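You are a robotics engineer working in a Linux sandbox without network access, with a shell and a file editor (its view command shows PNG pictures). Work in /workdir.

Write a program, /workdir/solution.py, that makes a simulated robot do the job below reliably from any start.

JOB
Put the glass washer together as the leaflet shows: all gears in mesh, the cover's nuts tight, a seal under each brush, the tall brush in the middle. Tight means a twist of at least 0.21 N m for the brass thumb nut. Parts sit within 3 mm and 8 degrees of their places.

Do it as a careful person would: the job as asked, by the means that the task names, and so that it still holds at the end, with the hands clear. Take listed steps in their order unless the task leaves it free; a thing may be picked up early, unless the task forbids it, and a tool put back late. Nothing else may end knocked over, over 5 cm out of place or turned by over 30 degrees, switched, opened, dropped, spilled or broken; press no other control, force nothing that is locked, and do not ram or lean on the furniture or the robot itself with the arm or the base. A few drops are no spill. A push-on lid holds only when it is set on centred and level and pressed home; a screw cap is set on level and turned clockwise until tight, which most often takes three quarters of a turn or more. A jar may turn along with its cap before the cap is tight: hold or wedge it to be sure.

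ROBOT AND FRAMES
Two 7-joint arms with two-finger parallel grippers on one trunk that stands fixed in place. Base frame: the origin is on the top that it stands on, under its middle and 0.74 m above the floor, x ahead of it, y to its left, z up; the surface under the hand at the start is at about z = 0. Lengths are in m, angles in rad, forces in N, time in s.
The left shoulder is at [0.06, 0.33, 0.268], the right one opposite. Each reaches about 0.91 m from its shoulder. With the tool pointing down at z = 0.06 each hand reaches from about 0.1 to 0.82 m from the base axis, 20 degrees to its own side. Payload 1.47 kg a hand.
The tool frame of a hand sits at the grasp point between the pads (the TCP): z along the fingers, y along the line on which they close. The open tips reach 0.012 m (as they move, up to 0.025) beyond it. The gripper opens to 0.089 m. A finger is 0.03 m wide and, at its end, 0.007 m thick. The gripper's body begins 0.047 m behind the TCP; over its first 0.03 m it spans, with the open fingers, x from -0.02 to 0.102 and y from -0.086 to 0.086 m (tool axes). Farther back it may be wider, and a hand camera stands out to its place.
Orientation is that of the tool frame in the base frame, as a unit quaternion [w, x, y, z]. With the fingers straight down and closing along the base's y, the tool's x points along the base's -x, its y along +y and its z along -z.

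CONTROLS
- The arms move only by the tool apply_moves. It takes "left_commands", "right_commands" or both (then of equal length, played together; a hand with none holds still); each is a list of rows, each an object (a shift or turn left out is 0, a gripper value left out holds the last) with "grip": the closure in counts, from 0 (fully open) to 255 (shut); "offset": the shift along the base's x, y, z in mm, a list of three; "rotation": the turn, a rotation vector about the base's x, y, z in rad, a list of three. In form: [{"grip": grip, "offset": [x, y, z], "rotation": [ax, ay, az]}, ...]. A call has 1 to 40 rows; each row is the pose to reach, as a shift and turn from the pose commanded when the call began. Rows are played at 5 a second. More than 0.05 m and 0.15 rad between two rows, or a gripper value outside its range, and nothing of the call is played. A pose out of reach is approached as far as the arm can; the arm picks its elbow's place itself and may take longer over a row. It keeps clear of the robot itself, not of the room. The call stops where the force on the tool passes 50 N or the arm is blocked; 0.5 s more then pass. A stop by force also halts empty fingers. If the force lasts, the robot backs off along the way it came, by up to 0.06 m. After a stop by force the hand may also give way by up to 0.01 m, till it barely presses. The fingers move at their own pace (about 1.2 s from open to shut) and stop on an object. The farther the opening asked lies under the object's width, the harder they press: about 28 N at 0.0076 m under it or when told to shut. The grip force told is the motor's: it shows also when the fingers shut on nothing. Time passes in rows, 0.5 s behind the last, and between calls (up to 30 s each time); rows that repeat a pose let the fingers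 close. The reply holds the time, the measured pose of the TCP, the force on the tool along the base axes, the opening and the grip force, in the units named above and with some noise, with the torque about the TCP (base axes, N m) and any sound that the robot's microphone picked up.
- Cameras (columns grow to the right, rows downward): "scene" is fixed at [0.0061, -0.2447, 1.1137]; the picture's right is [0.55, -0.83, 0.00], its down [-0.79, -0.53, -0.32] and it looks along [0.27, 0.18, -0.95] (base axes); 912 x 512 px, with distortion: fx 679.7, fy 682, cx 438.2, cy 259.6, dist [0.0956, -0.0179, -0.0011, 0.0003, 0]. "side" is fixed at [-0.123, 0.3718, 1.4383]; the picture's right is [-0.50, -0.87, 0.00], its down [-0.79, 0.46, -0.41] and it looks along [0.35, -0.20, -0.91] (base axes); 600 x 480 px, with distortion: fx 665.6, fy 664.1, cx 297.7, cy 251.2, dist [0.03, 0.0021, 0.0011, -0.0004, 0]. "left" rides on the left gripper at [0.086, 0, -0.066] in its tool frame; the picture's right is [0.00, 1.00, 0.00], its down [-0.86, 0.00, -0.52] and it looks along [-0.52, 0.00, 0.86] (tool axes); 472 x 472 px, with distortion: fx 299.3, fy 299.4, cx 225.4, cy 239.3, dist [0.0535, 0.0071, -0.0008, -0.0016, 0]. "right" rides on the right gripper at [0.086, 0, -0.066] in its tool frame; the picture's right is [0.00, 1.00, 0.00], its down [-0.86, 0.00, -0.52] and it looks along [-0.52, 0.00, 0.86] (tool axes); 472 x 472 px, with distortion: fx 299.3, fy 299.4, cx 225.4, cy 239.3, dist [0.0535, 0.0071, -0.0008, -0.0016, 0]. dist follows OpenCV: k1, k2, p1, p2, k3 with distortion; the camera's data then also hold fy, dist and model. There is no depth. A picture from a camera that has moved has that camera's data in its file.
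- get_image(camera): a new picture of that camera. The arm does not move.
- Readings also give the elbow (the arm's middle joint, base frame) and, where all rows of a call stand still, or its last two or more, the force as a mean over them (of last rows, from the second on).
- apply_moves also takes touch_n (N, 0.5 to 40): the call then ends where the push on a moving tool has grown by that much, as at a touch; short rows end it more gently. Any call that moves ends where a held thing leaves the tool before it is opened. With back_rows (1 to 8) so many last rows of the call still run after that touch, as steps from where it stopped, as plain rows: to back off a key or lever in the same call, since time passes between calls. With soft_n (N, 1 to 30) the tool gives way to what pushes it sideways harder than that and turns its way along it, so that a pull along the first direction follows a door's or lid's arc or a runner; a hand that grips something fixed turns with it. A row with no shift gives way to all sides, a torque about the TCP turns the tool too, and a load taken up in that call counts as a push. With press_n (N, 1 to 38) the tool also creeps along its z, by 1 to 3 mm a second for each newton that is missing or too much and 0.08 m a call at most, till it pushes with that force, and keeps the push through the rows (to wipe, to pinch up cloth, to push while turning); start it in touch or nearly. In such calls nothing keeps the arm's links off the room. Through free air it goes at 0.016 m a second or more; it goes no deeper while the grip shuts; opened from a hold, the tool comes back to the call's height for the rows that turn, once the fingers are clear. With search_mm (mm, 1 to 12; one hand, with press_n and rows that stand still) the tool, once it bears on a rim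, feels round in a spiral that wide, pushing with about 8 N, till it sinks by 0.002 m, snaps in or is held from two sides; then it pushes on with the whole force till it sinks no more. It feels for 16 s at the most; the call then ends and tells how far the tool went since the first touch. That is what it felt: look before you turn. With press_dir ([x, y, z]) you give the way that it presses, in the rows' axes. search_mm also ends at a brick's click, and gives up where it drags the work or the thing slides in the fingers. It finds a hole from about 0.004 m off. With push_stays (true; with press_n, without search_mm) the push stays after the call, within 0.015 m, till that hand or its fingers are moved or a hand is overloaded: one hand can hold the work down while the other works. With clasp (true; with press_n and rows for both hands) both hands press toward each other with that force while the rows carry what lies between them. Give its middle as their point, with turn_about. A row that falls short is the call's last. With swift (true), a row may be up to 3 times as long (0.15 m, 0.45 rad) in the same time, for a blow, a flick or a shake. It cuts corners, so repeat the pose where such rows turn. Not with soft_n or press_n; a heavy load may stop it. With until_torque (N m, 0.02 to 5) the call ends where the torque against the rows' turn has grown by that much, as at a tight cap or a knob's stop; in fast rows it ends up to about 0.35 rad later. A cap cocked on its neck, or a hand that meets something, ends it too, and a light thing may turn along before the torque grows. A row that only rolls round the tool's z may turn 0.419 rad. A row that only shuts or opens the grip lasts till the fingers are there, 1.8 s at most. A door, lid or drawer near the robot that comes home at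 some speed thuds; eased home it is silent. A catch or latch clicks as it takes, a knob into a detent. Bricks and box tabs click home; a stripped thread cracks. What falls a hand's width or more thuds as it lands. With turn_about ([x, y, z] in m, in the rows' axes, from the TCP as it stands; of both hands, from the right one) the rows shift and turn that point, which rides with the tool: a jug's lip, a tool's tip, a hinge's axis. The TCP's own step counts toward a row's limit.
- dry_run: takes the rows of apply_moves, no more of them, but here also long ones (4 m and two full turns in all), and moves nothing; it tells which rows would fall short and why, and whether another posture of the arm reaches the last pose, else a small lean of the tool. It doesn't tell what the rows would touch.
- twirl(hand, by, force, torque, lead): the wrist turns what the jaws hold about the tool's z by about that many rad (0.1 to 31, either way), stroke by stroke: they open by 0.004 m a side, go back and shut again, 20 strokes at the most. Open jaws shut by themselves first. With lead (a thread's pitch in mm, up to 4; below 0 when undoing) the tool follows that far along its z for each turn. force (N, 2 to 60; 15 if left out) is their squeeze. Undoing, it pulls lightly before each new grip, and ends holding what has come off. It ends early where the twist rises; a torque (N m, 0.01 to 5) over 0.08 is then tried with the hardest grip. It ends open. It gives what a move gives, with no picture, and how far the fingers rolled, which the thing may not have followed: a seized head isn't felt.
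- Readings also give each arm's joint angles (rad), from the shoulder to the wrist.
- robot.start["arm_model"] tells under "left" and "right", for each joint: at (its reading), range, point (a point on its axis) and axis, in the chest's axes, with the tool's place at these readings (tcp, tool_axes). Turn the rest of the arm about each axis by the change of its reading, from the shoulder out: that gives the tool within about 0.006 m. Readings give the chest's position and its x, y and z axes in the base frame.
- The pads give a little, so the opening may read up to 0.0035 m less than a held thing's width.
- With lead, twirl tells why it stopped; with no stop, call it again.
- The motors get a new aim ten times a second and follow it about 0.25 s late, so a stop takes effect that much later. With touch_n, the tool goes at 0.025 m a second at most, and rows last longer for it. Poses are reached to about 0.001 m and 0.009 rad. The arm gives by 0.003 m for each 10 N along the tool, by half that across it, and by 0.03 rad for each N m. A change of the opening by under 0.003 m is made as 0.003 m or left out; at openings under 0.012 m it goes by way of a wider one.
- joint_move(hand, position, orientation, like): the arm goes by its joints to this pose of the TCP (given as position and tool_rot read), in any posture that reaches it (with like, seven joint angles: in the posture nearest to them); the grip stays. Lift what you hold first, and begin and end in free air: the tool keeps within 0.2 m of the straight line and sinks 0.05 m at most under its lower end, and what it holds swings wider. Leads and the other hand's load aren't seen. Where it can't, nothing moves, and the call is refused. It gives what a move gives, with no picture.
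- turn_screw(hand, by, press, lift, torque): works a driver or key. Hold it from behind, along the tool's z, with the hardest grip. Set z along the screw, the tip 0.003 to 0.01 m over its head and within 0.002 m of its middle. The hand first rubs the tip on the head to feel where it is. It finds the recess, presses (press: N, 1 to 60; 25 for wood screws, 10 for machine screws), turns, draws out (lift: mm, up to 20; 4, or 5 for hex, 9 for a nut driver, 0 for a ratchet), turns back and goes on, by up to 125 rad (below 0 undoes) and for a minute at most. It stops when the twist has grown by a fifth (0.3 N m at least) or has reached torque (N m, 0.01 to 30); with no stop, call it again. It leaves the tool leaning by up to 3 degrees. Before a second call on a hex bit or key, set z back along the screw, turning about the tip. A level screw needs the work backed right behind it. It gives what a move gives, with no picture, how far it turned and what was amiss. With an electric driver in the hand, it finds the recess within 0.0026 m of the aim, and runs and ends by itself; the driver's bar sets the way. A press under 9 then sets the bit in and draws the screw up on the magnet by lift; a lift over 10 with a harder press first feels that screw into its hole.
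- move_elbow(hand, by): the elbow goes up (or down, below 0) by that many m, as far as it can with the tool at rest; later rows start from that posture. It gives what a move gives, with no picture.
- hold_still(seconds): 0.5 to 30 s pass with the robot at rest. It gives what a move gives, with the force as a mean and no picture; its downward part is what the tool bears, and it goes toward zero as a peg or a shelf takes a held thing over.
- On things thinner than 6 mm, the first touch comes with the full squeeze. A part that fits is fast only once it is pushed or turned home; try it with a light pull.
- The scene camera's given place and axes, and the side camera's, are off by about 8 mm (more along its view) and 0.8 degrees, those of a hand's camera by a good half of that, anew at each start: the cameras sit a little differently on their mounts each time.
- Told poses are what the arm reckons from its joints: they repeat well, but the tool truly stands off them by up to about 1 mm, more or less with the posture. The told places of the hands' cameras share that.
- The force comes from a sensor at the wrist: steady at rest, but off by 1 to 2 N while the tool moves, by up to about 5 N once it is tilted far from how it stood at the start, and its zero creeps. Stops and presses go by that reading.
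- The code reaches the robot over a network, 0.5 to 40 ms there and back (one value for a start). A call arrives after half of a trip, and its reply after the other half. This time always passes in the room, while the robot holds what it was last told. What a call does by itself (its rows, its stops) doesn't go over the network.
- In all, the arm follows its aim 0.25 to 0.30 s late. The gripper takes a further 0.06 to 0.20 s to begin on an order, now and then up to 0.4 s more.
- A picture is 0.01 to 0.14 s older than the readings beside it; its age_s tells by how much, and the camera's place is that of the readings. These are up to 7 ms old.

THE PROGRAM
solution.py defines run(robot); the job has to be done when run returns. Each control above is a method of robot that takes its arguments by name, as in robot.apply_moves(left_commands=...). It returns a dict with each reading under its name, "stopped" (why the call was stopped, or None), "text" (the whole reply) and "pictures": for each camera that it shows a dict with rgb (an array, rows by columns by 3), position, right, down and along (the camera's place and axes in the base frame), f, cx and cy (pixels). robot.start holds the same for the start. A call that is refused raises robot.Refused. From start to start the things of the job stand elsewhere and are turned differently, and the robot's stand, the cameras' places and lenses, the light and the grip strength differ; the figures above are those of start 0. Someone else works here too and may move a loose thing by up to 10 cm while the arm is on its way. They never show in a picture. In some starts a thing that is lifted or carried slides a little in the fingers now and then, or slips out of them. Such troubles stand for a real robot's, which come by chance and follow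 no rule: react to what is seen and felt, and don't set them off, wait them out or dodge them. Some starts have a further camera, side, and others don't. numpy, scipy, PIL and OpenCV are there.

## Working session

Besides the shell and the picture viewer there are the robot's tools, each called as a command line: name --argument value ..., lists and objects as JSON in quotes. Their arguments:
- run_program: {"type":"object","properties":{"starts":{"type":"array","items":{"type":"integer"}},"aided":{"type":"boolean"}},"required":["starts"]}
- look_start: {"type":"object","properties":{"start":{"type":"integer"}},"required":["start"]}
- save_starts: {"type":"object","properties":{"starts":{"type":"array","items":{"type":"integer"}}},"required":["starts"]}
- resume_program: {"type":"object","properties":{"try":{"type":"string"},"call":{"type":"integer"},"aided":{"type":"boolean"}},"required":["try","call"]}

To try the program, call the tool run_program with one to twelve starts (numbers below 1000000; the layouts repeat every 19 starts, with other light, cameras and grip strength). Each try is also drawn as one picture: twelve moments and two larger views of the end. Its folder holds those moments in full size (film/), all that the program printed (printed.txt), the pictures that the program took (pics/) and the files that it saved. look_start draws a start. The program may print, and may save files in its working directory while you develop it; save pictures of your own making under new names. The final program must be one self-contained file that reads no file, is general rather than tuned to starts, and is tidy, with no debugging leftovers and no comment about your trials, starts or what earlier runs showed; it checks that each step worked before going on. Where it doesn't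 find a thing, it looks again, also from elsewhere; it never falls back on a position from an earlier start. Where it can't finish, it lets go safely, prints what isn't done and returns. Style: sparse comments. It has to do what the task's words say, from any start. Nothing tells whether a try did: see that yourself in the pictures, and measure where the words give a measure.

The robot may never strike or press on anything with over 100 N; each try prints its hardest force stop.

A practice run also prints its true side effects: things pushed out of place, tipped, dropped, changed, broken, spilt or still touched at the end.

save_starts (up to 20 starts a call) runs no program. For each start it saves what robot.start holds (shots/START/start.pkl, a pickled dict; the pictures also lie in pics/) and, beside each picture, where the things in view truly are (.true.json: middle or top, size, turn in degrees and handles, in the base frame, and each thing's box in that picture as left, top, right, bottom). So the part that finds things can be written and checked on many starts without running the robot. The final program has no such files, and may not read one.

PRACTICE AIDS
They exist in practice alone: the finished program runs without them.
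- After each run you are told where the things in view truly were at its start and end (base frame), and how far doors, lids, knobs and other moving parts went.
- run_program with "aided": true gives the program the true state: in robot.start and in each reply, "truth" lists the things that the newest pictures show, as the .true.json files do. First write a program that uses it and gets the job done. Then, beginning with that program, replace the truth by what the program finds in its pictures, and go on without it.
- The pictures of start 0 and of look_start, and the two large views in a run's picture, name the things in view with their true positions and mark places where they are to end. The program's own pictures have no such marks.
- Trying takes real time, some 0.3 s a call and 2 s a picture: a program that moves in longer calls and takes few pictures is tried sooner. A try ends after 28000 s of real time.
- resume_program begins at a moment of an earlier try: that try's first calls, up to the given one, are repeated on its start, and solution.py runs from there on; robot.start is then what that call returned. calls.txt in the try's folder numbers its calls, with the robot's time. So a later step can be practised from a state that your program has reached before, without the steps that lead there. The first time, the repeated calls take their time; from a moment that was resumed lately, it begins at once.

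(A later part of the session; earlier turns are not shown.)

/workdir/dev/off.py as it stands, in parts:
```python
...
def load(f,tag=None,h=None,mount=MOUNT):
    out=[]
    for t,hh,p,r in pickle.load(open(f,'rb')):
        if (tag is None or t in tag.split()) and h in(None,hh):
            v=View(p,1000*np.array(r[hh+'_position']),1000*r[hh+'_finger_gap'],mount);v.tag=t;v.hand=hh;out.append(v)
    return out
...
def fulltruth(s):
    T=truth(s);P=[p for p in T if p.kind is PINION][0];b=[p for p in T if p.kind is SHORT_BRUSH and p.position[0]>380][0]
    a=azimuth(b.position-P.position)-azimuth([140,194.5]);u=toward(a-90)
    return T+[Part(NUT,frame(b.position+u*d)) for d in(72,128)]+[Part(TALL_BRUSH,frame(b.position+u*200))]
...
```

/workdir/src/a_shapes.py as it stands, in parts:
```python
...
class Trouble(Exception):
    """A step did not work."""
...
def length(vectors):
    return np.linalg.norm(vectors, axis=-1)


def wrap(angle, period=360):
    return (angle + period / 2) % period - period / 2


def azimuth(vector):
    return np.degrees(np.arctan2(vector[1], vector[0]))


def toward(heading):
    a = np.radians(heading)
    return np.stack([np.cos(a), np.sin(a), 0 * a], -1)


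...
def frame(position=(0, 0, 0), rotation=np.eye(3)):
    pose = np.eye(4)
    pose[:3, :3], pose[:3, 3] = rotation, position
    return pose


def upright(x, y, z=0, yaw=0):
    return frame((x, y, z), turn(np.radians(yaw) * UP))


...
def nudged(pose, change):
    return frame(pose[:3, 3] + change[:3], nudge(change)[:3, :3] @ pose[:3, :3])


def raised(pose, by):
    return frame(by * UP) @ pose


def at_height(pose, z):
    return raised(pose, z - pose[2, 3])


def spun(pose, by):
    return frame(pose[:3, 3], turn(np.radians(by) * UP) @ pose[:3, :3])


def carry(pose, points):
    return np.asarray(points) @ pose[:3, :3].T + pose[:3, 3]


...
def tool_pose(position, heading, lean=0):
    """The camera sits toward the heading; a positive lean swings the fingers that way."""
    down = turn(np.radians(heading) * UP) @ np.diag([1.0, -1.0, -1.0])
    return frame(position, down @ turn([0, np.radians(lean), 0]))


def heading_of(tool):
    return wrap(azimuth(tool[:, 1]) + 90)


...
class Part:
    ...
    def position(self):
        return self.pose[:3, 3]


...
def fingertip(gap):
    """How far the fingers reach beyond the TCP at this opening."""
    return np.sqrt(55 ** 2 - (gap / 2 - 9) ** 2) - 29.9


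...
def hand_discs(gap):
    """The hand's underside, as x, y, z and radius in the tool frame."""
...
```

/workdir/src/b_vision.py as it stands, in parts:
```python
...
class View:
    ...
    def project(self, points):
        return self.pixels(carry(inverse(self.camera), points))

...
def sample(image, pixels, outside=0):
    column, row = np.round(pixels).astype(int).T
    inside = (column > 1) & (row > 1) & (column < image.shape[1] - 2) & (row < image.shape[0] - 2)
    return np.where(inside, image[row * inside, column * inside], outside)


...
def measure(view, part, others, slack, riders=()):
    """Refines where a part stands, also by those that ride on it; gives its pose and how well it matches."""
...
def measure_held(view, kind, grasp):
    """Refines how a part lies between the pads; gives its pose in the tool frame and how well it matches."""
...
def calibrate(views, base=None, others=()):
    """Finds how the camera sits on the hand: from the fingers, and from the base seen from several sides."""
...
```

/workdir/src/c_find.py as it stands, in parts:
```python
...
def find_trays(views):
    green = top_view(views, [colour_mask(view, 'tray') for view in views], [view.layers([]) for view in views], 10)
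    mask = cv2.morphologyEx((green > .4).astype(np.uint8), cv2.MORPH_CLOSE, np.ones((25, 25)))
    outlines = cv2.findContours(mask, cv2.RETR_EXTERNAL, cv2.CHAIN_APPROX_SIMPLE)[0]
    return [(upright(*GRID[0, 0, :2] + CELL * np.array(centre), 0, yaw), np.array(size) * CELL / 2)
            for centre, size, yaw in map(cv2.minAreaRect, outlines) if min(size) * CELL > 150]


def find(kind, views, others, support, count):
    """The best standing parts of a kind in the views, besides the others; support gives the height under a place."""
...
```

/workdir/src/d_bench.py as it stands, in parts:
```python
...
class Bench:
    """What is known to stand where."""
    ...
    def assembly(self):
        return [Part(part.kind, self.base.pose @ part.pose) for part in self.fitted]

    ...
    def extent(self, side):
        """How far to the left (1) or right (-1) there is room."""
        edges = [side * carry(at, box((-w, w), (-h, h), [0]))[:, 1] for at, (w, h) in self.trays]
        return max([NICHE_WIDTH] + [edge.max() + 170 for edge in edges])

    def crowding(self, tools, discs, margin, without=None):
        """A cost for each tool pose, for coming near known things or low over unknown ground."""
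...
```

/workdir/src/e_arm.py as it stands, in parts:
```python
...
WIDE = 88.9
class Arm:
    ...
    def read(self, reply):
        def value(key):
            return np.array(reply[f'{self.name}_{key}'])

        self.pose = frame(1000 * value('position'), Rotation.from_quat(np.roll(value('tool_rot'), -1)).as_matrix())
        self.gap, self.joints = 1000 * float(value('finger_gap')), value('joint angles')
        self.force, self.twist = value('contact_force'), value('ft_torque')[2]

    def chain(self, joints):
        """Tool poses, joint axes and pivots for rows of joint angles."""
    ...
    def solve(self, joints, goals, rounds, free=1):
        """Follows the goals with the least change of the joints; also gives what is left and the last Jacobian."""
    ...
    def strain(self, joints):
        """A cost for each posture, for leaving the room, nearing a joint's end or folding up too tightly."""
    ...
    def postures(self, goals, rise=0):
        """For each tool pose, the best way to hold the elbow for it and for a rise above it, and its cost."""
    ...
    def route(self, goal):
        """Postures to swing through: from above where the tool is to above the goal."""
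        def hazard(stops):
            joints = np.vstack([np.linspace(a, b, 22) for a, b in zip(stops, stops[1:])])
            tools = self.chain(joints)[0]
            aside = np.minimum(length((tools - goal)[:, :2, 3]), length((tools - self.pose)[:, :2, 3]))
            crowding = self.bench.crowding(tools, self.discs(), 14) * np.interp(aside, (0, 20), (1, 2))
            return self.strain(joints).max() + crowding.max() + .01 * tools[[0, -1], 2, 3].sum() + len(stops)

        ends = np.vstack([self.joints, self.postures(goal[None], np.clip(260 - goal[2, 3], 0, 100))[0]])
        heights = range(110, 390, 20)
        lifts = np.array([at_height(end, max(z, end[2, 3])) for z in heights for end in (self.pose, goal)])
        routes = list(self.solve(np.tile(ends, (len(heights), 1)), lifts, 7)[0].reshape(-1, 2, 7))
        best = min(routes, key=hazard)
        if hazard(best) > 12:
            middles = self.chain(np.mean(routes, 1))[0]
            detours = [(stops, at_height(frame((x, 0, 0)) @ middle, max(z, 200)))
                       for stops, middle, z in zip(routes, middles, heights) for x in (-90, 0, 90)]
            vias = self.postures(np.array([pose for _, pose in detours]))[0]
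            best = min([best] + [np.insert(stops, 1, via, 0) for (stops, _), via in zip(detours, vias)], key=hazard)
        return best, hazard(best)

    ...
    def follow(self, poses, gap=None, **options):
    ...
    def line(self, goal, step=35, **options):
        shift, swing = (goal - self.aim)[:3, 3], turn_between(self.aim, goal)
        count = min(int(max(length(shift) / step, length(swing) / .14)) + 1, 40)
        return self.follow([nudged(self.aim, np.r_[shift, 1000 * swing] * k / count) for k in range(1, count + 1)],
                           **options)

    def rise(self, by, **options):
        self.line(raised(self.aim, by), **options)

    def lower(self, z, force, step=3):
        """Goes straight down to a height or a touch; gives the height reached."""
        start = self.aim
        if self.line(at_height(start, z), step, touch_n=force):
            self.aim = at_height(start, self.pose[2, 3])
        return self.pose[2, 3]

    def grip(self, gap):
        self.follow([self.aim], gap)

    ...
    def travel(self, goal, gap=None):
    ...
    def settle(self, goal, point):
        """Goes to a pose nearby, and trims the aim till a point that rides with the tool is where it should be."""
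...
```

```bash
cd /workdir && cat > src/f_job.py <<'E'


# ---------------------------------------------------------------- the job

TIGHT = 0.28  # N m, a third more than is asked
HEADINGS = np.arange(-180, 180, 15)


@dataclass(eq=False)
class Seat:
    """A place on the base, with the heights that a part's underside passes on its way there."""
    kind: Kind
    spot: tuple
    hover: float
    entry: float
    rest: float
    home: float
    force: float = 7

    @property
    def pose(self):
        return upright(*self.spot, self.home)


def leaflet(base):
    """The seats in the order of assembly."""
    deck, boss = RIM + PLATE, RIM + BOSS
    corners = sorted((p for p in PINS if any(p)), key=lambda p: carry(base.pose, (*p, 0))[1])
    low, high = deck + SEAL.height, boss + SEAL.height
    return ([Seat(PINION, DRIVE_PIN, 105, DRIVE_PIN_TOP, FLOOR, FLOOR)]
            + [Seat(GEAR, p, 110, PIN_TOP, FLOOR, FLOOR) for p in PINS]
            + [Seat(COVER, (0, 0), 155, SHAFT_TOP, RIM, RIM)]
            + [Seat(NUT, p, 115, STUD_TOP, STUD_TOP - 8, deck, 4) for p in STUDS]
            + [Seat(SEAL, p, 165, SHAFT_TOP, SHAFT_TOP - 13, deck if any(p) else boss, 25) for p in PINS]
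            + [Seat(SHORT_BRUSH, p, 160, SHAFT_TOP, low, low, 15) for p in corners]
            + [Seat(TALL_BRUSH, (0, 0), low + SHORT_BRUSH.height + 12, SHAFT_TOP, high, high, 15)])


def grasp_pose(kind, pose, heading, lean):
    tool, slant = tool_pose((0, 0, 0), heading, lean), np.sin(np.radians(lean))
    tip = fingertip(kind.width)
    on_axis = tool[:3, :3] @ (-14 * slant, 0, tip - min(kind.height - kind.hold, 30) / 2)
    tool[:3, 3] = pose[:3, 3] + (-on_axis[0], -on_axis[1], kind.hold + 14 * abs(slant) - tip * tool[2, 2])
    return tool


class Job:
    def __init__(self, robot):
        self.bench = Bench()
        self.arms = [Arm(robot, name, self.bench) for name in ('left', 'right')]
        self.busy = None
        self.to_do = None

    def run(self):
        for arm in self.arms:
            self.park(arm)
        self.persist(self.get_bearings)
        self.to_do = leaflet(self.bench.base)
        while self.to_do:
            seat = self.to_do[0]
            self.persist(self.put_on, seat)
            if seat.kind is NUT:
                self.persist(self.tighten, seat)
            self.to_do.pop(0)

    def persist(self, step, *arguments):
        for tries_left in reversed(range(5)):
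            try:
                return step(*arguments)
            except Trouble as trouble:
                if not tries_left:
                    raise
                print(f'Trying again: {trouble}')
                self.let_go()

    # ---- getting about

    def park(self, arm):
        y = max(330, arm.side * self.bench.base.position[1] + 340) if self.bench.base else 330
        arm.travel(tool_pose((390, arm.side * min(y, self.bench.extent(arm.side) - 130), 230), 0))

    def use(self, arm):
        if self.busy not in (None, arm):
            self.park(self.busy)
        self.busy = arm
        return arm

    def nearer_arm(self, position):
        return self.arms[int(position[1] < 0)]

    def easiest(self, arm, tools, discs, rise=0, without=None):
        """The cheapest of some tool poses: its cost and index."""
        tools = np.array(tools)
        costs = self.bench.crowding(tools, discs, 9, without) + arm.postures(tools, rise)[1]
        return costs.min(), costs.argmin()

    # ---- looking

    def overview(self, y, x=360):
        arm = self.use(self.nearer_arm((x, y)))
        arm.travel(tool_pose((x, y, 300), 0, 25), WIDE)
        view = arm.look()
        if arm.mount is MOUNT:
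            view.mount = arm.mount = calibrate([view])[0]
        return view

    def get_bearings(self):
        bench, stations = self.bench, (320, 110, -320, -110)
        views = [self.overview(y) for y in stations]
        bench.trays = find_trays(views)
        found = find(BASE, views, [], bench.support, 1)
        found = found or find(BASE, [self.overview(y, 440) for y in stations], [], bench.support, 1)
        if not found:
            raise Trouble('the base is not in sight')
        bench.base = found[0]
        close_views = [view for arm in self.arms[::-1] for view in self.circle_base(self.use(arm))]
        for view in views:
            view.mount = self.nearer_arm(view.tool[:3, 3]).mount
        self.survey(views + close_views)

    def circle_base(self, arm):
        base, views = self.bench.base, []
        for turned, lean, gap in ((130, 0, WIDE), (45, 20, 70), (-45, 20, 50), (-130, 0, 30)):
            heading = azimuth(base.position - arm.shoulder) + turned
            arm.travel(tool_pose(base.position + 220 * UP - 15 * toward(heading), heading, lean), gap)
            views.append(arm.look())
            base.pose, share = measure(views[-1], base, [], 8)
            if share < .5:
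                raise Trouble('the base is not where it was')
        ends = carry(base.pose, np.multiply((*DRIVE_PIN, DRIVE_PIN_TOP), [(1, 1, 1), (-1, -1, 1)]))
        glints = sum(sample(cv2.dilate(cv2.morphologyEx(view.channels['glint'], cv2.MORPH_TOPHAT, np.ones((15, 15))),
                                       np.ones((7, 7))), view.project(ends)) for view in views)
        base.pose = spun(base.pose, 180 * glints.argmax())
        arm.mount, base.pose = calibrate(views, base)
        for view in views:
            view.mount = arm.mount
        return views

    def take_stock(self, views):
        """Finds the loose parts anew; tells whether all are there."""
        bench, missing = self.bench, 0
        bench.loose = []
        for kind in (TALL_BRUSH, SHORT_BRUSH, GEAR, COVER, PINION, NUT, SEAL):
            count = kind.count - sum(part.kind is kind for part in bench.fitted)
            found = find(kind, views, bench.parts(), bench.support, count) if count else []
            bench.loose += found
            missing += count - len(found)
        return not missing

    def survey(self, views=()):
        if views and self.take_stock(views):
            return
        stations = np.linspace(self.bench.extent(1) - 200, 200 - self.bench.extent(-1), 6)
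        for x in (360, 470):
            views = [*views, *[self.overview(y, x) for y in stations]]
            if self.take_stock(views):
                return

    def track_base(self, view, load=None):
        bench = self.bench
        others = bench.assembly() + bench.loose + ([Part(load.kind, view.tool @ load.pose)] if load else [])
        cover = [part for part in others[:len(bench.fitted)] if part.kind is COVER]
        shafts = [part for part in others[:len(bench.fitted)] if part.kind is GEAR and cover]
        pose, share = measure(view, bench.base, others, 4, cover + shafts)
        if share > .45:
            bench.base.pose = pose
            if cover:
                pose, sure = measure(view, bench.base, others, 1, shafts)
                if sure > .5:
                    bench.base.pose = pose
        return share > .45

    # ---- handling

    def plan_grasp(self, arm, part, seat):
        """The cost, heading and lean of the best way to take a part to a seat."""
        kind, plans = part.kind, []
        discs, goal = hand_discs(kind.width + 12), self.bench.base.pose @ seat.pose
        headings = azimuth(part.pose[:, 0]) + {PINION: HEADINGS[::3] + 22.5, COVER: HEADINGS[::6]}.get(kind, HEADINGS)
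        for lean in (0, -15, 15, -30, 30, 40):
            penalty = abs(lean) / 10
            if plans and min(plans)[0] < penalty + 2:
                break
            there, best = self.easiest(arm, [grasp_pose(kind, part.pose, h, lean) for h in headings], discs, 130, part)
            here, _ = self.easiest(arm, [grasp_pose(kind, goal, h, lean) for h in HEADINGS[::2]], discs,
                                   seat.hover - seat.home)
            plans.append((there + here + penalty, headings[best] - azimuth(part.pose[:, 0]), lean))
        return min(plans)

    def choose(self, seat):
        if not any(part.kind is seat.kind for part in self.bench.loose):
            self.survey()
        parts = sorted((part for part in self.bench.loose if part.kind is seat.kind), key=lambda p: p.position[1])
        options = []
        for across, part in product((1, -1), parts):
            arm = self.nearer_arm(across * part.position)
            options.append((*self.plan_grasp(arm, part, seat), arm, part))
            if options[-1][0] < 8:
                break
        if not options:
            raise Trouble(f'no {seat.kind.name} is in sight')
        cost, *choice = min(options, key=lambda option: option[0])
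        if cost > 50:
            raise Trouble(f'no {seat.kind.name} is within reach')
        return choice

    def take(self, seat):
        bench, kind = self.bench, seat.kind
        for _ in range(4):
            turned, lean, arm, part = self.choose(seat)

            def grasp():
                return grasp_pose(kind, part.pose, azimuth(part.pose[:, 0]) + turned, lean)

            depth = kind.height - kind.hold
            self.use(arm).travel(raised(grasp(), depth + 35), max(kind.width + 12, 32))
            part.pose, share = measure(arm.look(), part, bench.parts(), 6)
            if share > .5:
                break
            self.survey()
        else:
            raise Trouble(f'the {kind.name} is not where it was seen')
        arm.settle(raised(grasp(), depth + 6), (0, 0, 20))
        if arm.lower(grasp()[2, 3], 6, 5) > grasp()[2, 3] + 2.5:
            raise Trouble(f'the fingers met something at the {kind.name}')
        arm.grip(kind.width - 3 if kind is SEAL else 0)
        if abs(arm.gap - kind.width) > 4:
            arm.grip(min(arm.gap + 20, WIDE))
            raise Trouble(f'the fingers missed the {kind.name}')
        bench.loose.remove(part)
        arm.load = Part(kind, inverse(arm.pose) @ part.pose)
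        arm.load.pose[1, 3] = 0
        arm.rise(45, step=10)
        return arm

    def check_load(self, arm, view):
        pose, share = measure_held(view, arm.load.kind, arm.load.pose)
        if share < .4:
            raise Trouble(f'the {arm.load.kind.name} is not in the hand as it should be')
        arm.load.pose = pose

    def insert(self, arm, seat):
        """Brings the load down on its pin, stud or shaft till it rests."""
        def goal(spin, z):
            return at_height(spun(self.bench.base.pose @ seat.pose, spin), z) @ inverse(arm.load.pose)

        def press():
            return arm.lower(goal(spin, seat.rest - 3 - .3 * seat.force)[2, 3], seat.force) - goal(spin, 0)[2, 3]

        spins = (0, 180) if seat.kind is COVER else HEADINGS
        spin = spins[self.easiest(arm, [goal(s, seat.home) for s in spins], hand_discs(arm.gap + 10),
                                  seat.hover - seat.home)[1]]
        arm.travel(goal(spin, seat.hover))
        for probe in [(0, 0, 0), *1.5 * toward(heading_of(arm.aim) + np.array([0, 180, 90, 270]))]:
            view = arm.look()
            self.check_load(arm, view)
            if seat.kind is not COVER:
                self.track_base(view, arm.load)
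            arm.settle(frame(probe) @ goal(spin, seat.entry + 5), arm.load.position)
            z = press()
            for wiggle in (7, -14):
                if seat.kind is GEAR and seat.rest + 2 < z < seat.rest + 15:
                    arm.line(spun(raised(arm.aim, 2), wiggle))
                    z = press()
            if z < seat.rest + 2:
                return spin
            arm.rise(seat.hover - z, step=10)
        raise Trouble(f'the {seat.kind.name} does not go on')

    def put_on(self, seat):
        arm, kind = self.take(seat), seat.kind
        spin = self.insert(arm, seat)
        arm.grip(kind.width + 10)
        arm.load = None
        self.bench.fitted.append(Part(kind, spun(seat.pose, spin)))
        if kind is SEAL:
            self.push_seal(arm, seat)
        if kind is not NUT:
            arm.rise(max(kind.height, seat.entry - seat.home) - kind.hold + 30, step=20)
            self.track_base(arm.look())

    def push_seal(self, arm, seat):
        """Straddles the shaft above the seal and pushes it home."""
        fork = 18.5
        home = seat.home + SEAL.height + fingertip(fork)
        arm.line(at_height(arm.aim, SHAFT_TOP + SEAL.height + fingertip(fork)), 15)
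        arm.grip(fork)
        for overdrive in (6, 12):
            if arm.lower(home - overdrive, 38, 5) < home + 1.2:
                return
        raise Trouble('the seal does not go home')

    def stroke(self, arm):
        """How far the hand may roll to either side of where it is."""
        ends = []
        for way in (1, -1):
            joints, costs = arm.joints[None], []
            for angle in range(0, 111, 10):
                tool = spun(arm.aim, way * angle)[None]
                joints = arm.solve(joints, tool, 2)[0]
                costs.append(arm.strain(joints)[0] + self.bench.crowding(raised(tool, -6), hand_discs(36), 5)[0])
            ends.append(way * 10 * (np.cumprod(np.array(costs) < costs[0] + 3).sum() - 1))
        return ends

    def tighten(self, seat):
        arm = self.busy
        middle = heading_of(arm.aim)
        first, last = self.stroke(arm)

        def roll(by, step, sink=0, **options):
            shares = np.linspace(0, 1, int(abs(by) / step) + 2)[1:]
            return arm.follow([raised(spun(arm.aim, by * s), -sink * s) for s in shares], **options)

        for _ in range(25):
            roll(first - wrap(heading_of(arm.aim) - middle), 23)
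            slack = arm.twist
            arm.grip(NUT.width - 4)
            if abs(arm.gap - NUT.width) > 2.5:
                raise Trouble('the fingers missed the nut')
            if roll(last - first, 12, THREAD * (first - last) / 360, until_torque=.08):
                arm.grip(0)
                for _ in range(15):
                    roll(-2.9, 3)
                    if abs(arm.twist - slack) > TIGHT:
                        arm.grip(NUT.width + 8)
                        arm.rise(45)
                        self.track_base(arm.look())
                        return
            arm.grip(NUT.width + 8)
        raise Trouble('the nut does not get tight')

    def let_go(self):
        arm = self.busy
        if arm.load:
            arm.load = None
            arm.grip(WIDE)

    def stand_clear(self):
        self.let_go()
        self.park(self.busy)


def run(robot):
    job = Job(robot)
    try:
        job.run()
    except Trouble as trouble:
        print(f'Stopped: {trouble}')
    job.stand_clear()
E
cat > dev/mock.py <<'E'
# kinematic dry test of the planner on all layouts, with perfect perception
from off import *
import off
WALL={6:-505,14:-510,3:-560,9:-560,7:-650}
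class Robot:
    class Refused(Exception):pass
    def __init__(s,n):
        s.start=pickle.load(open(f'/workdir/shots/{n}/start.pkl','rb'));s.r=dict(s.start);s.n=0;s.ext=np.zeros(3);s.worst=(0,'')
    def bind(s,job): s.job=job;s.A={a.name:a for a in job.arms};s.cmd={a.name:a.chain(a.joints[None])[0][0] for a in job.arms}
    def visit(s,h,Q):
        a=s.A[h];T,ax,pv=a.chain(Q);e=np.vstack([pv[:,3]-55*ax[:,3],pv[:,3]+15*ax[:,3]]);s.n+=1
        if s.n>2:
            st=a.strain(Q).max()
            if st>s.worst[0]: s.worst=(round(st),h[0],s.job.to_do[0].kind.name if s.job.to_do else '-')
            s.ext=np.maximum(s.ext,[e[:,1].max()+58,58-e[:,1].min(),0])
        s.r[h+'_position']=T[-1,:3,3]/1000;s.r[h+'_tool_rot']=np.roll(Rotation.from_matrix(T[-1,:3,:3]).as_quat(),1);s.r[h+'_joint angles']=Q[-1];s.r['stopped']=None
    def joint_move(s,hand,position,orientation,like):
        a=s.A[hand];G=frame(1000*np.array(position),Rotation.from_quat(np.roll(orientation,-1)).as_matrix());q,m,_=a.solve(np.array([like]),G[None],4)
        if m[0]>2: print('  unreachable',G[:3,3],m)
        s.visit(hand,np.linspace(a.joints,q[0],20));s.cmd[hand]=G;return s.r
    def apply_moves(s,**kw):
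        h='left' if 'left_commands' in kw else 'right';a=s.A[h];q=a.joints[None];Q=[];assert len(kw[h+'_commands'])<=40
        for row in kw[h+'_commands']:
            G=nudged(s.cmd[h],np.r_[row['offset'],1000*np.array(row['rotation'])]);q=a.solve(q,G[None],3)[0];Q.append(q[0])
            if 'grip' in row:
                g=WIDE*(1-row['grip']/255);w=s.job.to_do[0].kind.width if s.job.to_do else 0;s.r[h+'_finger_gap']=max(g,w if g!=18.5 else 0)/1000
        s.cmd[h]=G;s.visit(h,np.array(Q));s.r[h+'_ft_torque']=[0,0,.3*(0<length(row['rotation'])<.06)]
        if 'until_torque' in kw: s.r['stopped']='torque'
        return s.r
    def hold_still(s,seconds): return s.r
def layout(n):
    T=fulltruth(n);P=[p for p in T if p.kind is PINION][0];b=[p for p in T if p.kind is SHORT_BRUSH and p.position[0]>380][0];C=[p for p in T if p.kind is COVER][0]
    R=upright(*P.position[:2],0,azimuth(b.position-P.position)-azimuth([140,194.5]));L=spun(at_height(C.pose,0),90)
    T=[p for p in T if p.kind is not SEAL]+[Part(SEAL,R@upright(70,-17+55*k,5)) for k in range(5)]
    if n==4:T.append(Part(GEAR,upright(168,-445,5)))
    if n==14:T.append(Part(SHORT_BRUSH,upright(180,590,5)))
    return T,[(R@upright(15,93),np.array([165,145])),(L@upright(-40,0),np.array([165,145]))]
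for n in (map(int,sys.argv[1:]) if len(sys.argv)>1 else range(19)):
    T,trays=layout(n);r=Robot(n);job=Job(r);r.bind(job);log=[];t=time.time()
    class V: pass
    def look(a): v=V();v.tool=a.pose;v.mount=MOUNT.copy();v.channels={'glint':np.zeros((30,30),np.float32)};v.project=lambda X:X[:,:2];return v
    Arm.look=look;off.calibrate=lambda v,b=None:(MOUNT.copy(),b and b.pose);off.find_trays=lambda v:trays
    off.find=lambda k,v,o,s,c:[p for p in T if p.kind is k];off.measure=lambda v,p,*a:(p.pose,1);off.measure_held=lambda v,k,g:(g,1)
    def wrapm(o,name,f):
        g=getattr(o,name)
        def w(*a):
            x=g(*a);m=f(x,*a)
            if m:log.append(m)
            return x
        setattr(o,name,w)
    pg={}
    wrapm(job,'plan_grasp',lambda x,a,p,s:pg.update({(a,p):x[0]}))
    wrapm(job,'choose',lambda x,s:('%s%s(%d,%d)h%d/%d:%.0f'%(x[2].name[0],s.kind.name[:2].upper(),*x[3].position[:2],wrap(x[0]+azimuth(x[3].pose[:,0])),x[1],pg[x[2],x[3]])) if x[1] or pg[x[2],x[3]]>8 else '')
    wrapm(job,'stroke',lambda x,a:'st%d..%d'%tuple(x))
    for a in job.arms: wrapm(a,'route',lambda x,g:'!%.0f%s'%(x[1],'v'*(len(x[0])>2)) if x[1]>14 else '')
    try: job.run();job.stand_clear()
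    except Trouble as e: log.append('FAIL '+str(e))
    print(n,'%.0fs'%(time.time()-t),r.ext[:2].round(),int(job.bench.extent(1)),int(job.bench.extent(-1)),r.worst,' '.join(log),flush=True)
E
python - <<'E'
s=open('/workdir/src/e_arm.py').read()
a=s.index("            aside = np.minimum");b=s.index("        ends = np.vstack([self.joints")
s=s[:a]+'''            costs = self.strain(joints) + 2 * self.bench.crowding(tools, self.discs(), 14)
            return costs.max() - min(costs[0], present) + costs.mean() / 2 + tools[:, 2, 3].mean() / 60 + len(stops)

        present = self.strain(self.joints[None])[0]
'''+s[b:]
s=s.replace("if hazard(best) > 12:","if hazard(best) > 10:")
open('/workdir/src/e_arm.py','w').write(s)
E
cd dev && export OMP_NUM_THREADS=1 OPENBLAS_NUM_THREADS=1; time python mock.py 0 14
```

```text
Trying again: the right arm has no clear way
Trying again: the right arm has no clear way
Trying again: the right arm has no clear way
Trying again: the right arm has no clear way
0 20s [516. 558.] 663 610 (32, 'r', 'gear') lPI(319,-383)h-69/15:9 rGE(229,-380)h-32/-15:3 rGE(232,-287)h-2/-15:3 rNU(460,-321)h-135/15:3 st40..-90 rNU(461,-265)h-60/-15:3 st60..-20 rSE(388,-402)h58/15:3 rSE(395,-182)h-61/15:4 lSH(227,324)h5/-15:2 lSH(219,416)h35/-15:2 rTA(457,-393)h-105/-15:2 !75v rTA(457,-393)h-105/-15:2 !75v rTA(457,-393)h-105/-15:2 !75v rTA(457,-393)h-105/-15:2 !75v rTA(457,-393)h-105/-15:2 !75v FAIL the right arm has no clear way
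14 13s [542. 488.] 793 490 (22, 'r', 'tall brush') lPI(280,-234)h-22/-15:12 rGE(190,-234)h15/-15:3 rNU(419,-168)h60/-15:3 st80..-50 rNU(419,-112)h135/15:3 st90..-40 rSE(349,-251)h59/15:4 rSE(350,-31)h-60/15:4 lSH(206,386)h0/-15:2 rTA(419,-240)h105/-15:3 !40v
real	0m33.980s
user	0m33.807s
sys	0m0.084s
```

```bash
cd /workdir && python - <<'E'
s=open('src/f_job.py').read()
s=s.replace("penalty = abs(lean) / 10","penalty = abs(lean) / (8 if kind.height > 50 else 2)")
s=s.replace('''for h in headings], discs, 130, part)''','''for h in headings], discs,
                                       seat.hover, part)''')
s=s.replace('''            arm = self.nearer_arm(across * part.position)
            options.append((*self.plan_grasp(arm, part, seat), arm, part))
            if options[-1][0] < 8:
                break
''','''            if all(cost > (8 if across > 0 else 35) for cost, *_ in options):
                arm = self.nearer_arm(across * part.position)
                options.append((*self.plan_grasp(arm, part, seat), arm, part))
''')
open('src/f_job.py','w').write(s)
s=open('src/e_arm.py').read()
s=s.replace("max(z, 200)))","max(z, 200, goal[2, 3])))").replace("for x in (-90, 0, 90)]","for x in (-120, -60, 0, 90)]")
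open('src/e_arm.py','w').write(s)
s=open('dev/mock.py').read()
s=s.replace("else '-')","else '-',T[a.strain(Q).argmax(),:3,3].round(),Q[a.strain(Q).argmax()].round(1))")
open('dev/mock.py','w').write(s)
E
cd dev && export OMP_NUM_THREADS=1 OPENBLAS_NUM_THREADS=1; (python mock.py 0 1 2 3 4 5 6 7 8 9 >/tmp/m1 & python mock.py 10 11 12 13 14 15 16 17 18 > /tmp/m2; wait; cat /tmp/m1 /tmp/m2 | grep -v Trying)
```

```text
0 16s [516. 558.] 663 610 (32, 'r', 'gear', array([ 234., -194.,   80.]), array([ 0.7, -0.7, -0. ,  3.1, -0. ,  0.7,  1. ])) rPI(319,-383)h65/0:15 rGE(229,-380)h-32/-15:3 rGE(232,-287)h-2/-15:3 st110..-110 st110..-110 rSE(395,-182)h178/0:8 rSE(388,-402)h58/15:10 lSH(227,324)h5/-15:2 lSH(219,416)h35/-15:2 rTA(457,-393)h-60/40:6
1 16s [494. 541.] 649 603 (29, 'l', 'short brush', array([258., 328., 122.]), array([ 0. , -1. ,  0. ,  3.1,  0. ,  1. ,  1.1])) !18v rPI(337,-367)h73/0:16 rGE(165,-435)h9/-30:5 rGE(238,-284)h6/-15:3 rGE(228,-192)h36/-15:2 st110..-110 rNU(469,-288)h75/0:9 st110..-110 rSE(408,-377)h65/15:10 rSE(387,-158)h-54/15:10 rTA(476,-360)h-45/40:6
2 15s [507. 555.] 622 603 (24, 'r', 'gear', array([ 242., -193.,   80.]), array([ 0.6, -0.6,  0. ,  3.1, -0. ,  0.7,  0.9])) !16v rPI(342,-374)h70/0:19 rGE(203,-474)h23/-15:3 rGE(247,-286)h18/-15:2 st70..-110 st110..-110 rSE(401,-167)h-176/0:8 rSE(412,-387)h63/15:10 lSH(249,307)h0/-15:2 lSH(209,431)h33/-15:2 rTA(481,-372)h45/40:6
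3 13s [508. 522.] 746 503 (32, 'r', '-', array([ 432., -167.,  275.]), array([ 1.4, -0.4, -0.9,  2.1, -0.3,  1.3, -2.4])) rPI(389,-270)h72/0:14 rGE(252,-383)h33/-15:4 st110..-110 st110..-110 rSE(443,-62)h-175/0:8 rSE(460,-281)h64/15:10 lSH(237,338)h-1/-15:2 rTA(528,-266)h-30/40:6
4 14s [553. 586.] 593 663 (30, 'r', 'gear', array([ 269., -253.,   80.]), array([ 0.4, -0.7,  0. ,  3.1,  0. ,  0.7,  0.9])) rPI(267,-439)h111/0:21 rGE(168,-445)h-30/-15:4 rGE(268,-346)h-1/-15:2 rGE(178,-344)h14/-30:5 rGE(179,-251)h29/-30:4 st110..-110 st110..-110 rSE(339,-236)h179/0:8 rSE(336,-456)h179/0:10 lSH(204,273)h-14/-15:3 lSH(186,397)h55/-15:3 rTA(406,-446)h-60/40:6
5 16s [515. 604.] 530 702 (68, 'r', '-', array([ 437., -468.,  290.]), array([-1.1, -0.3,  0.7,  2.1,  0.2,  1.3,  2.6])) !17v rPI(371,-463)h74/0:16 rGE(156,-517)h-18/-15:2 rGE(270,-381)h-8/-15:2 rGE(259,-288)h7/-15:2 st110..-110 rNU(501,-381)h-135/15:9 st80..-40 rSE(442,-471)h-173/0:9 rSE(416,-253)h-53/15:10 rSH(487,-254)h127/-15:3 lSH(120,211)h-40/-15:4 rTA(510,-452)h30/40:6
6 15s [545. 490.] 783 490 (15, 'l', 'short brush', array([231., 459., 122.]), array([-0.6, -0.9, -0. ,  3. ,  0. ,  1. ,  0.7])) !19v rPI(327,-236)h67/0:17 rGE(237,-236)h15/-15:2 st110..-110 st110..-110 rSE(396,-32)h-59/15:10 rSE(397,-252)h60/15:11 lSH(234,368)h17/-15:2 rTA(466,-241)h-30/40:6
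7 14s [490. 583.] 691 557 (93, 'r', '-', array([ 550., -331.,  230.]), array([ 1.8, -0.6, -1.5,  1.9, -0.7,  1.3, -2.7])) !17v rPI(378,-329)h70/0:17 rGE(172,-398)h130/30:6 st110..-110 st110..-110 rSE(439,-123)h-177/0:8 rSE(448,-343)h62/15:10 lSH(244,270)h-12/-15:2 lSH(239,362)h3/-15:2 lSH(156,380)h33/-30:4 rTA(517,-329)h0/40:7
8 11s [512. 552.] 643 613 (62, 'r', '-', array([ 345., -187.,  334.]), array([ 1.1, -0.6, -0.4,  2.2, -0.2,  1.5, -2.4])) rPI(355,-383)h70/0:16 rGE(265,-389)h-12/-15:2 rGE(259,-296)h3/-15:2 st110..-110 st110..-110 rSE(413,-176)h-176/0:8 rSE(425,-395)h63/15:10 lSH(240,328)h-1/-15:2 lSH(213,439)h34/-15:2 rTA(494,-381)h-45/40:6
9 12s [564. 494.] 734 495 (32, 'l', 'short brush', array([255., 327., 122.]), array([ 0. , -1. , -0. ,  3.1, -0. ,  1. , -1. ])) rPI(327,-272)h68/0:16 rGE(227,-385)h164/15:4 st110..-110 st110..-110 rSE(395,-68)h-179/0:8 rSE(397,-288)h60/15:10 lSH(113,445)h88/-15:4 rTA(466,-276)h-45/40:6
10 16s [538. 550.] 686 551 (21, 'r', 'gear', array([ 189., -232.,   83.]), array([ 0.5, -0.7,  0. ,  3.1,  0.1,  1. ,  0.2])) rPI(279,-326)h156/15:17 rGE(189,-325)h-1/-30:4 rGE(190,-232)h14/-15:4 st100..-110 st110..-110 rSE(352,-124)h178/0:8 rSE(348,-344)h-166/0:14 lSH(206,279)h-30/-15:3 lSH(206,371)h0/-15:3 rTA(418,-334)h-45/40:6
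11 16s [491. 551.] 690 599 (31, 'r', 'gear', array([ 232., -191.,   80.]), array([ 0.7, -0.7, -0. ,  3.1,  0. ,  0.7,  0.9])) !15v rPI(327,-374)h68/0:16 rGE(221,-476)h29/-15:3 rGE(235,-284)h1/-15:3 st110..-110 st110..-110 rSE(397,-389)h61/15:10 rSE(392,-169)h-58/15:14 lSH(240,333)h-6/-15:2 lSH(204,399)h8/-15:3 rTA(466,-377)h45/40:6
12 16s [512. 528.] 731 505 (38, 'r', '-', array([ 430., -174.,  301.]), array([ 1.4, -0.4, -0.9,  2.1, -0.3,  1.4, -2.4])) rPI(313,-281)h112/15:16 rGE(229,-373)h17/-15:4 rGE(224,-187)h30/-15:2 st110..-110 st110..-110 rSE(385,-78)h179/0:8 rSE(382,-298)h59/15:12 lSH(226,323)h0/-15:2 lSH(226,415)h30/-15:2 lSH(144,493)h65/-15:2 rTA(452,-288)h-45/40:6
13 14s [576. 493.] 751 507 (28, 'l', 'short brush', array([154., 506., 122.]), array([-1.1, -1. , -0. ,  3.1,  0. ,  1. ,  0.9])) rPI(272,-279)h159/15:18 rGE(182,-283)h17/-30:4 rGE(178,-190)h47/-15:3 st110..-110 st110..-110 rSE(333,-73)h-177/0:8 rSE(342,-293)h62/15:15 lSH(202,329)h-27/-15:3 lSH(197,421)h33/-15:2 rTA(411,-279)h60/40:6
14 14s [542. 488.] 793 490 (20, 'l', 'short brush', array([206., 478., 122.]), array([-0.8, -0.9,  0. ,  3.1,  0. ,  1. ,  0.8])) !14v rPI(280,-234)h67/0:17 rGE(190,-234)h15/-15:4 st110..-110 st110..-110 rSE(350,-31)h-60/15:10 rSE(349,-251)h179/0:12 lSH(206,386)h0/-15:3 rTA(419,-240)h60/40:6
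15 17s [514. 582.] 640 601 (22, 'r', 'gear', array([ 284., -278.,   80.]), array([ 0.2, -0.6,  0. ,  3.1, -0. ,  0.7,  0.9])) !17v rPI(290,-371)h71/0:22 rGE(138,-483)h118/15:4 rGE(195,-284)h34/-30:4 rGE(189,-191)h49/-15:2 st110..-110 rNU(425,-296)h75/0:8 st30..-90 !22 rSE(347,-164)h-176/0:8 rSE(360,-383)h-176/0:10 lSH(193,230)h-35/-15:2 lSH(201,322)h10/-15:3 lSH(165,419)h9/-15:3 rTA(429,-368)h45/40:6
16 16s [530. 560.] 534 706 (17, 'l', 'short brush', array([ 90., 206., 120.]), array([ 0.6, -1.2,  0.7,  3. ,  0.6,  1.6, -0.2])) !18v rPI(330,-484)h67/0:15 rGE(240,-391)h-15/-15:2 rGE(240,-298)h0/-15:3 st110..-110 st110..-110 rSE(399,-501)h179/0:10 rSE(400,-281)h-60/15:10 lSH(90,207)h-50/-15:4 rTA(469,-490)h30/40:6
17 12s [514. 554.] 638 606 (29, 'r', 'gear', array([ 240., -198.,   80.]), array([ 0.6, -0.7, -0. ,  3.1,  0. ,  0.7,  0.9])) !19v rPI(330,-384)h67/0:19 rGE(240,-291)h0/-15:3 st110..-110 st110..-110 rSE(400,-181)h179/0:8 rSE(399,-401)h59/15:9 lSH(239,322)h-1/-15:2 lSH(205,422)h38/-15:2 rTA(469,-390)h-60/40:6 !14v
18 11s [490. 497.] 790 503 (27, 'l', 'short brush', array([233., 432., 122.]), array([-0.5, -0.9, -0. ,  3.1, -0. ,  1. ,  0.9])) rPI(356,-276)h69/0:15 rGE(266,-280)h17/-15:2 st110..-110 st110..-110 rSE(418,-70)h-177/0:8 rSE(426,-290)h62/15:10 lSH(248,341)h9/-15:2 lSH(138,494)h63/-15:2 rTA(495,-277)h45/40:6
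```

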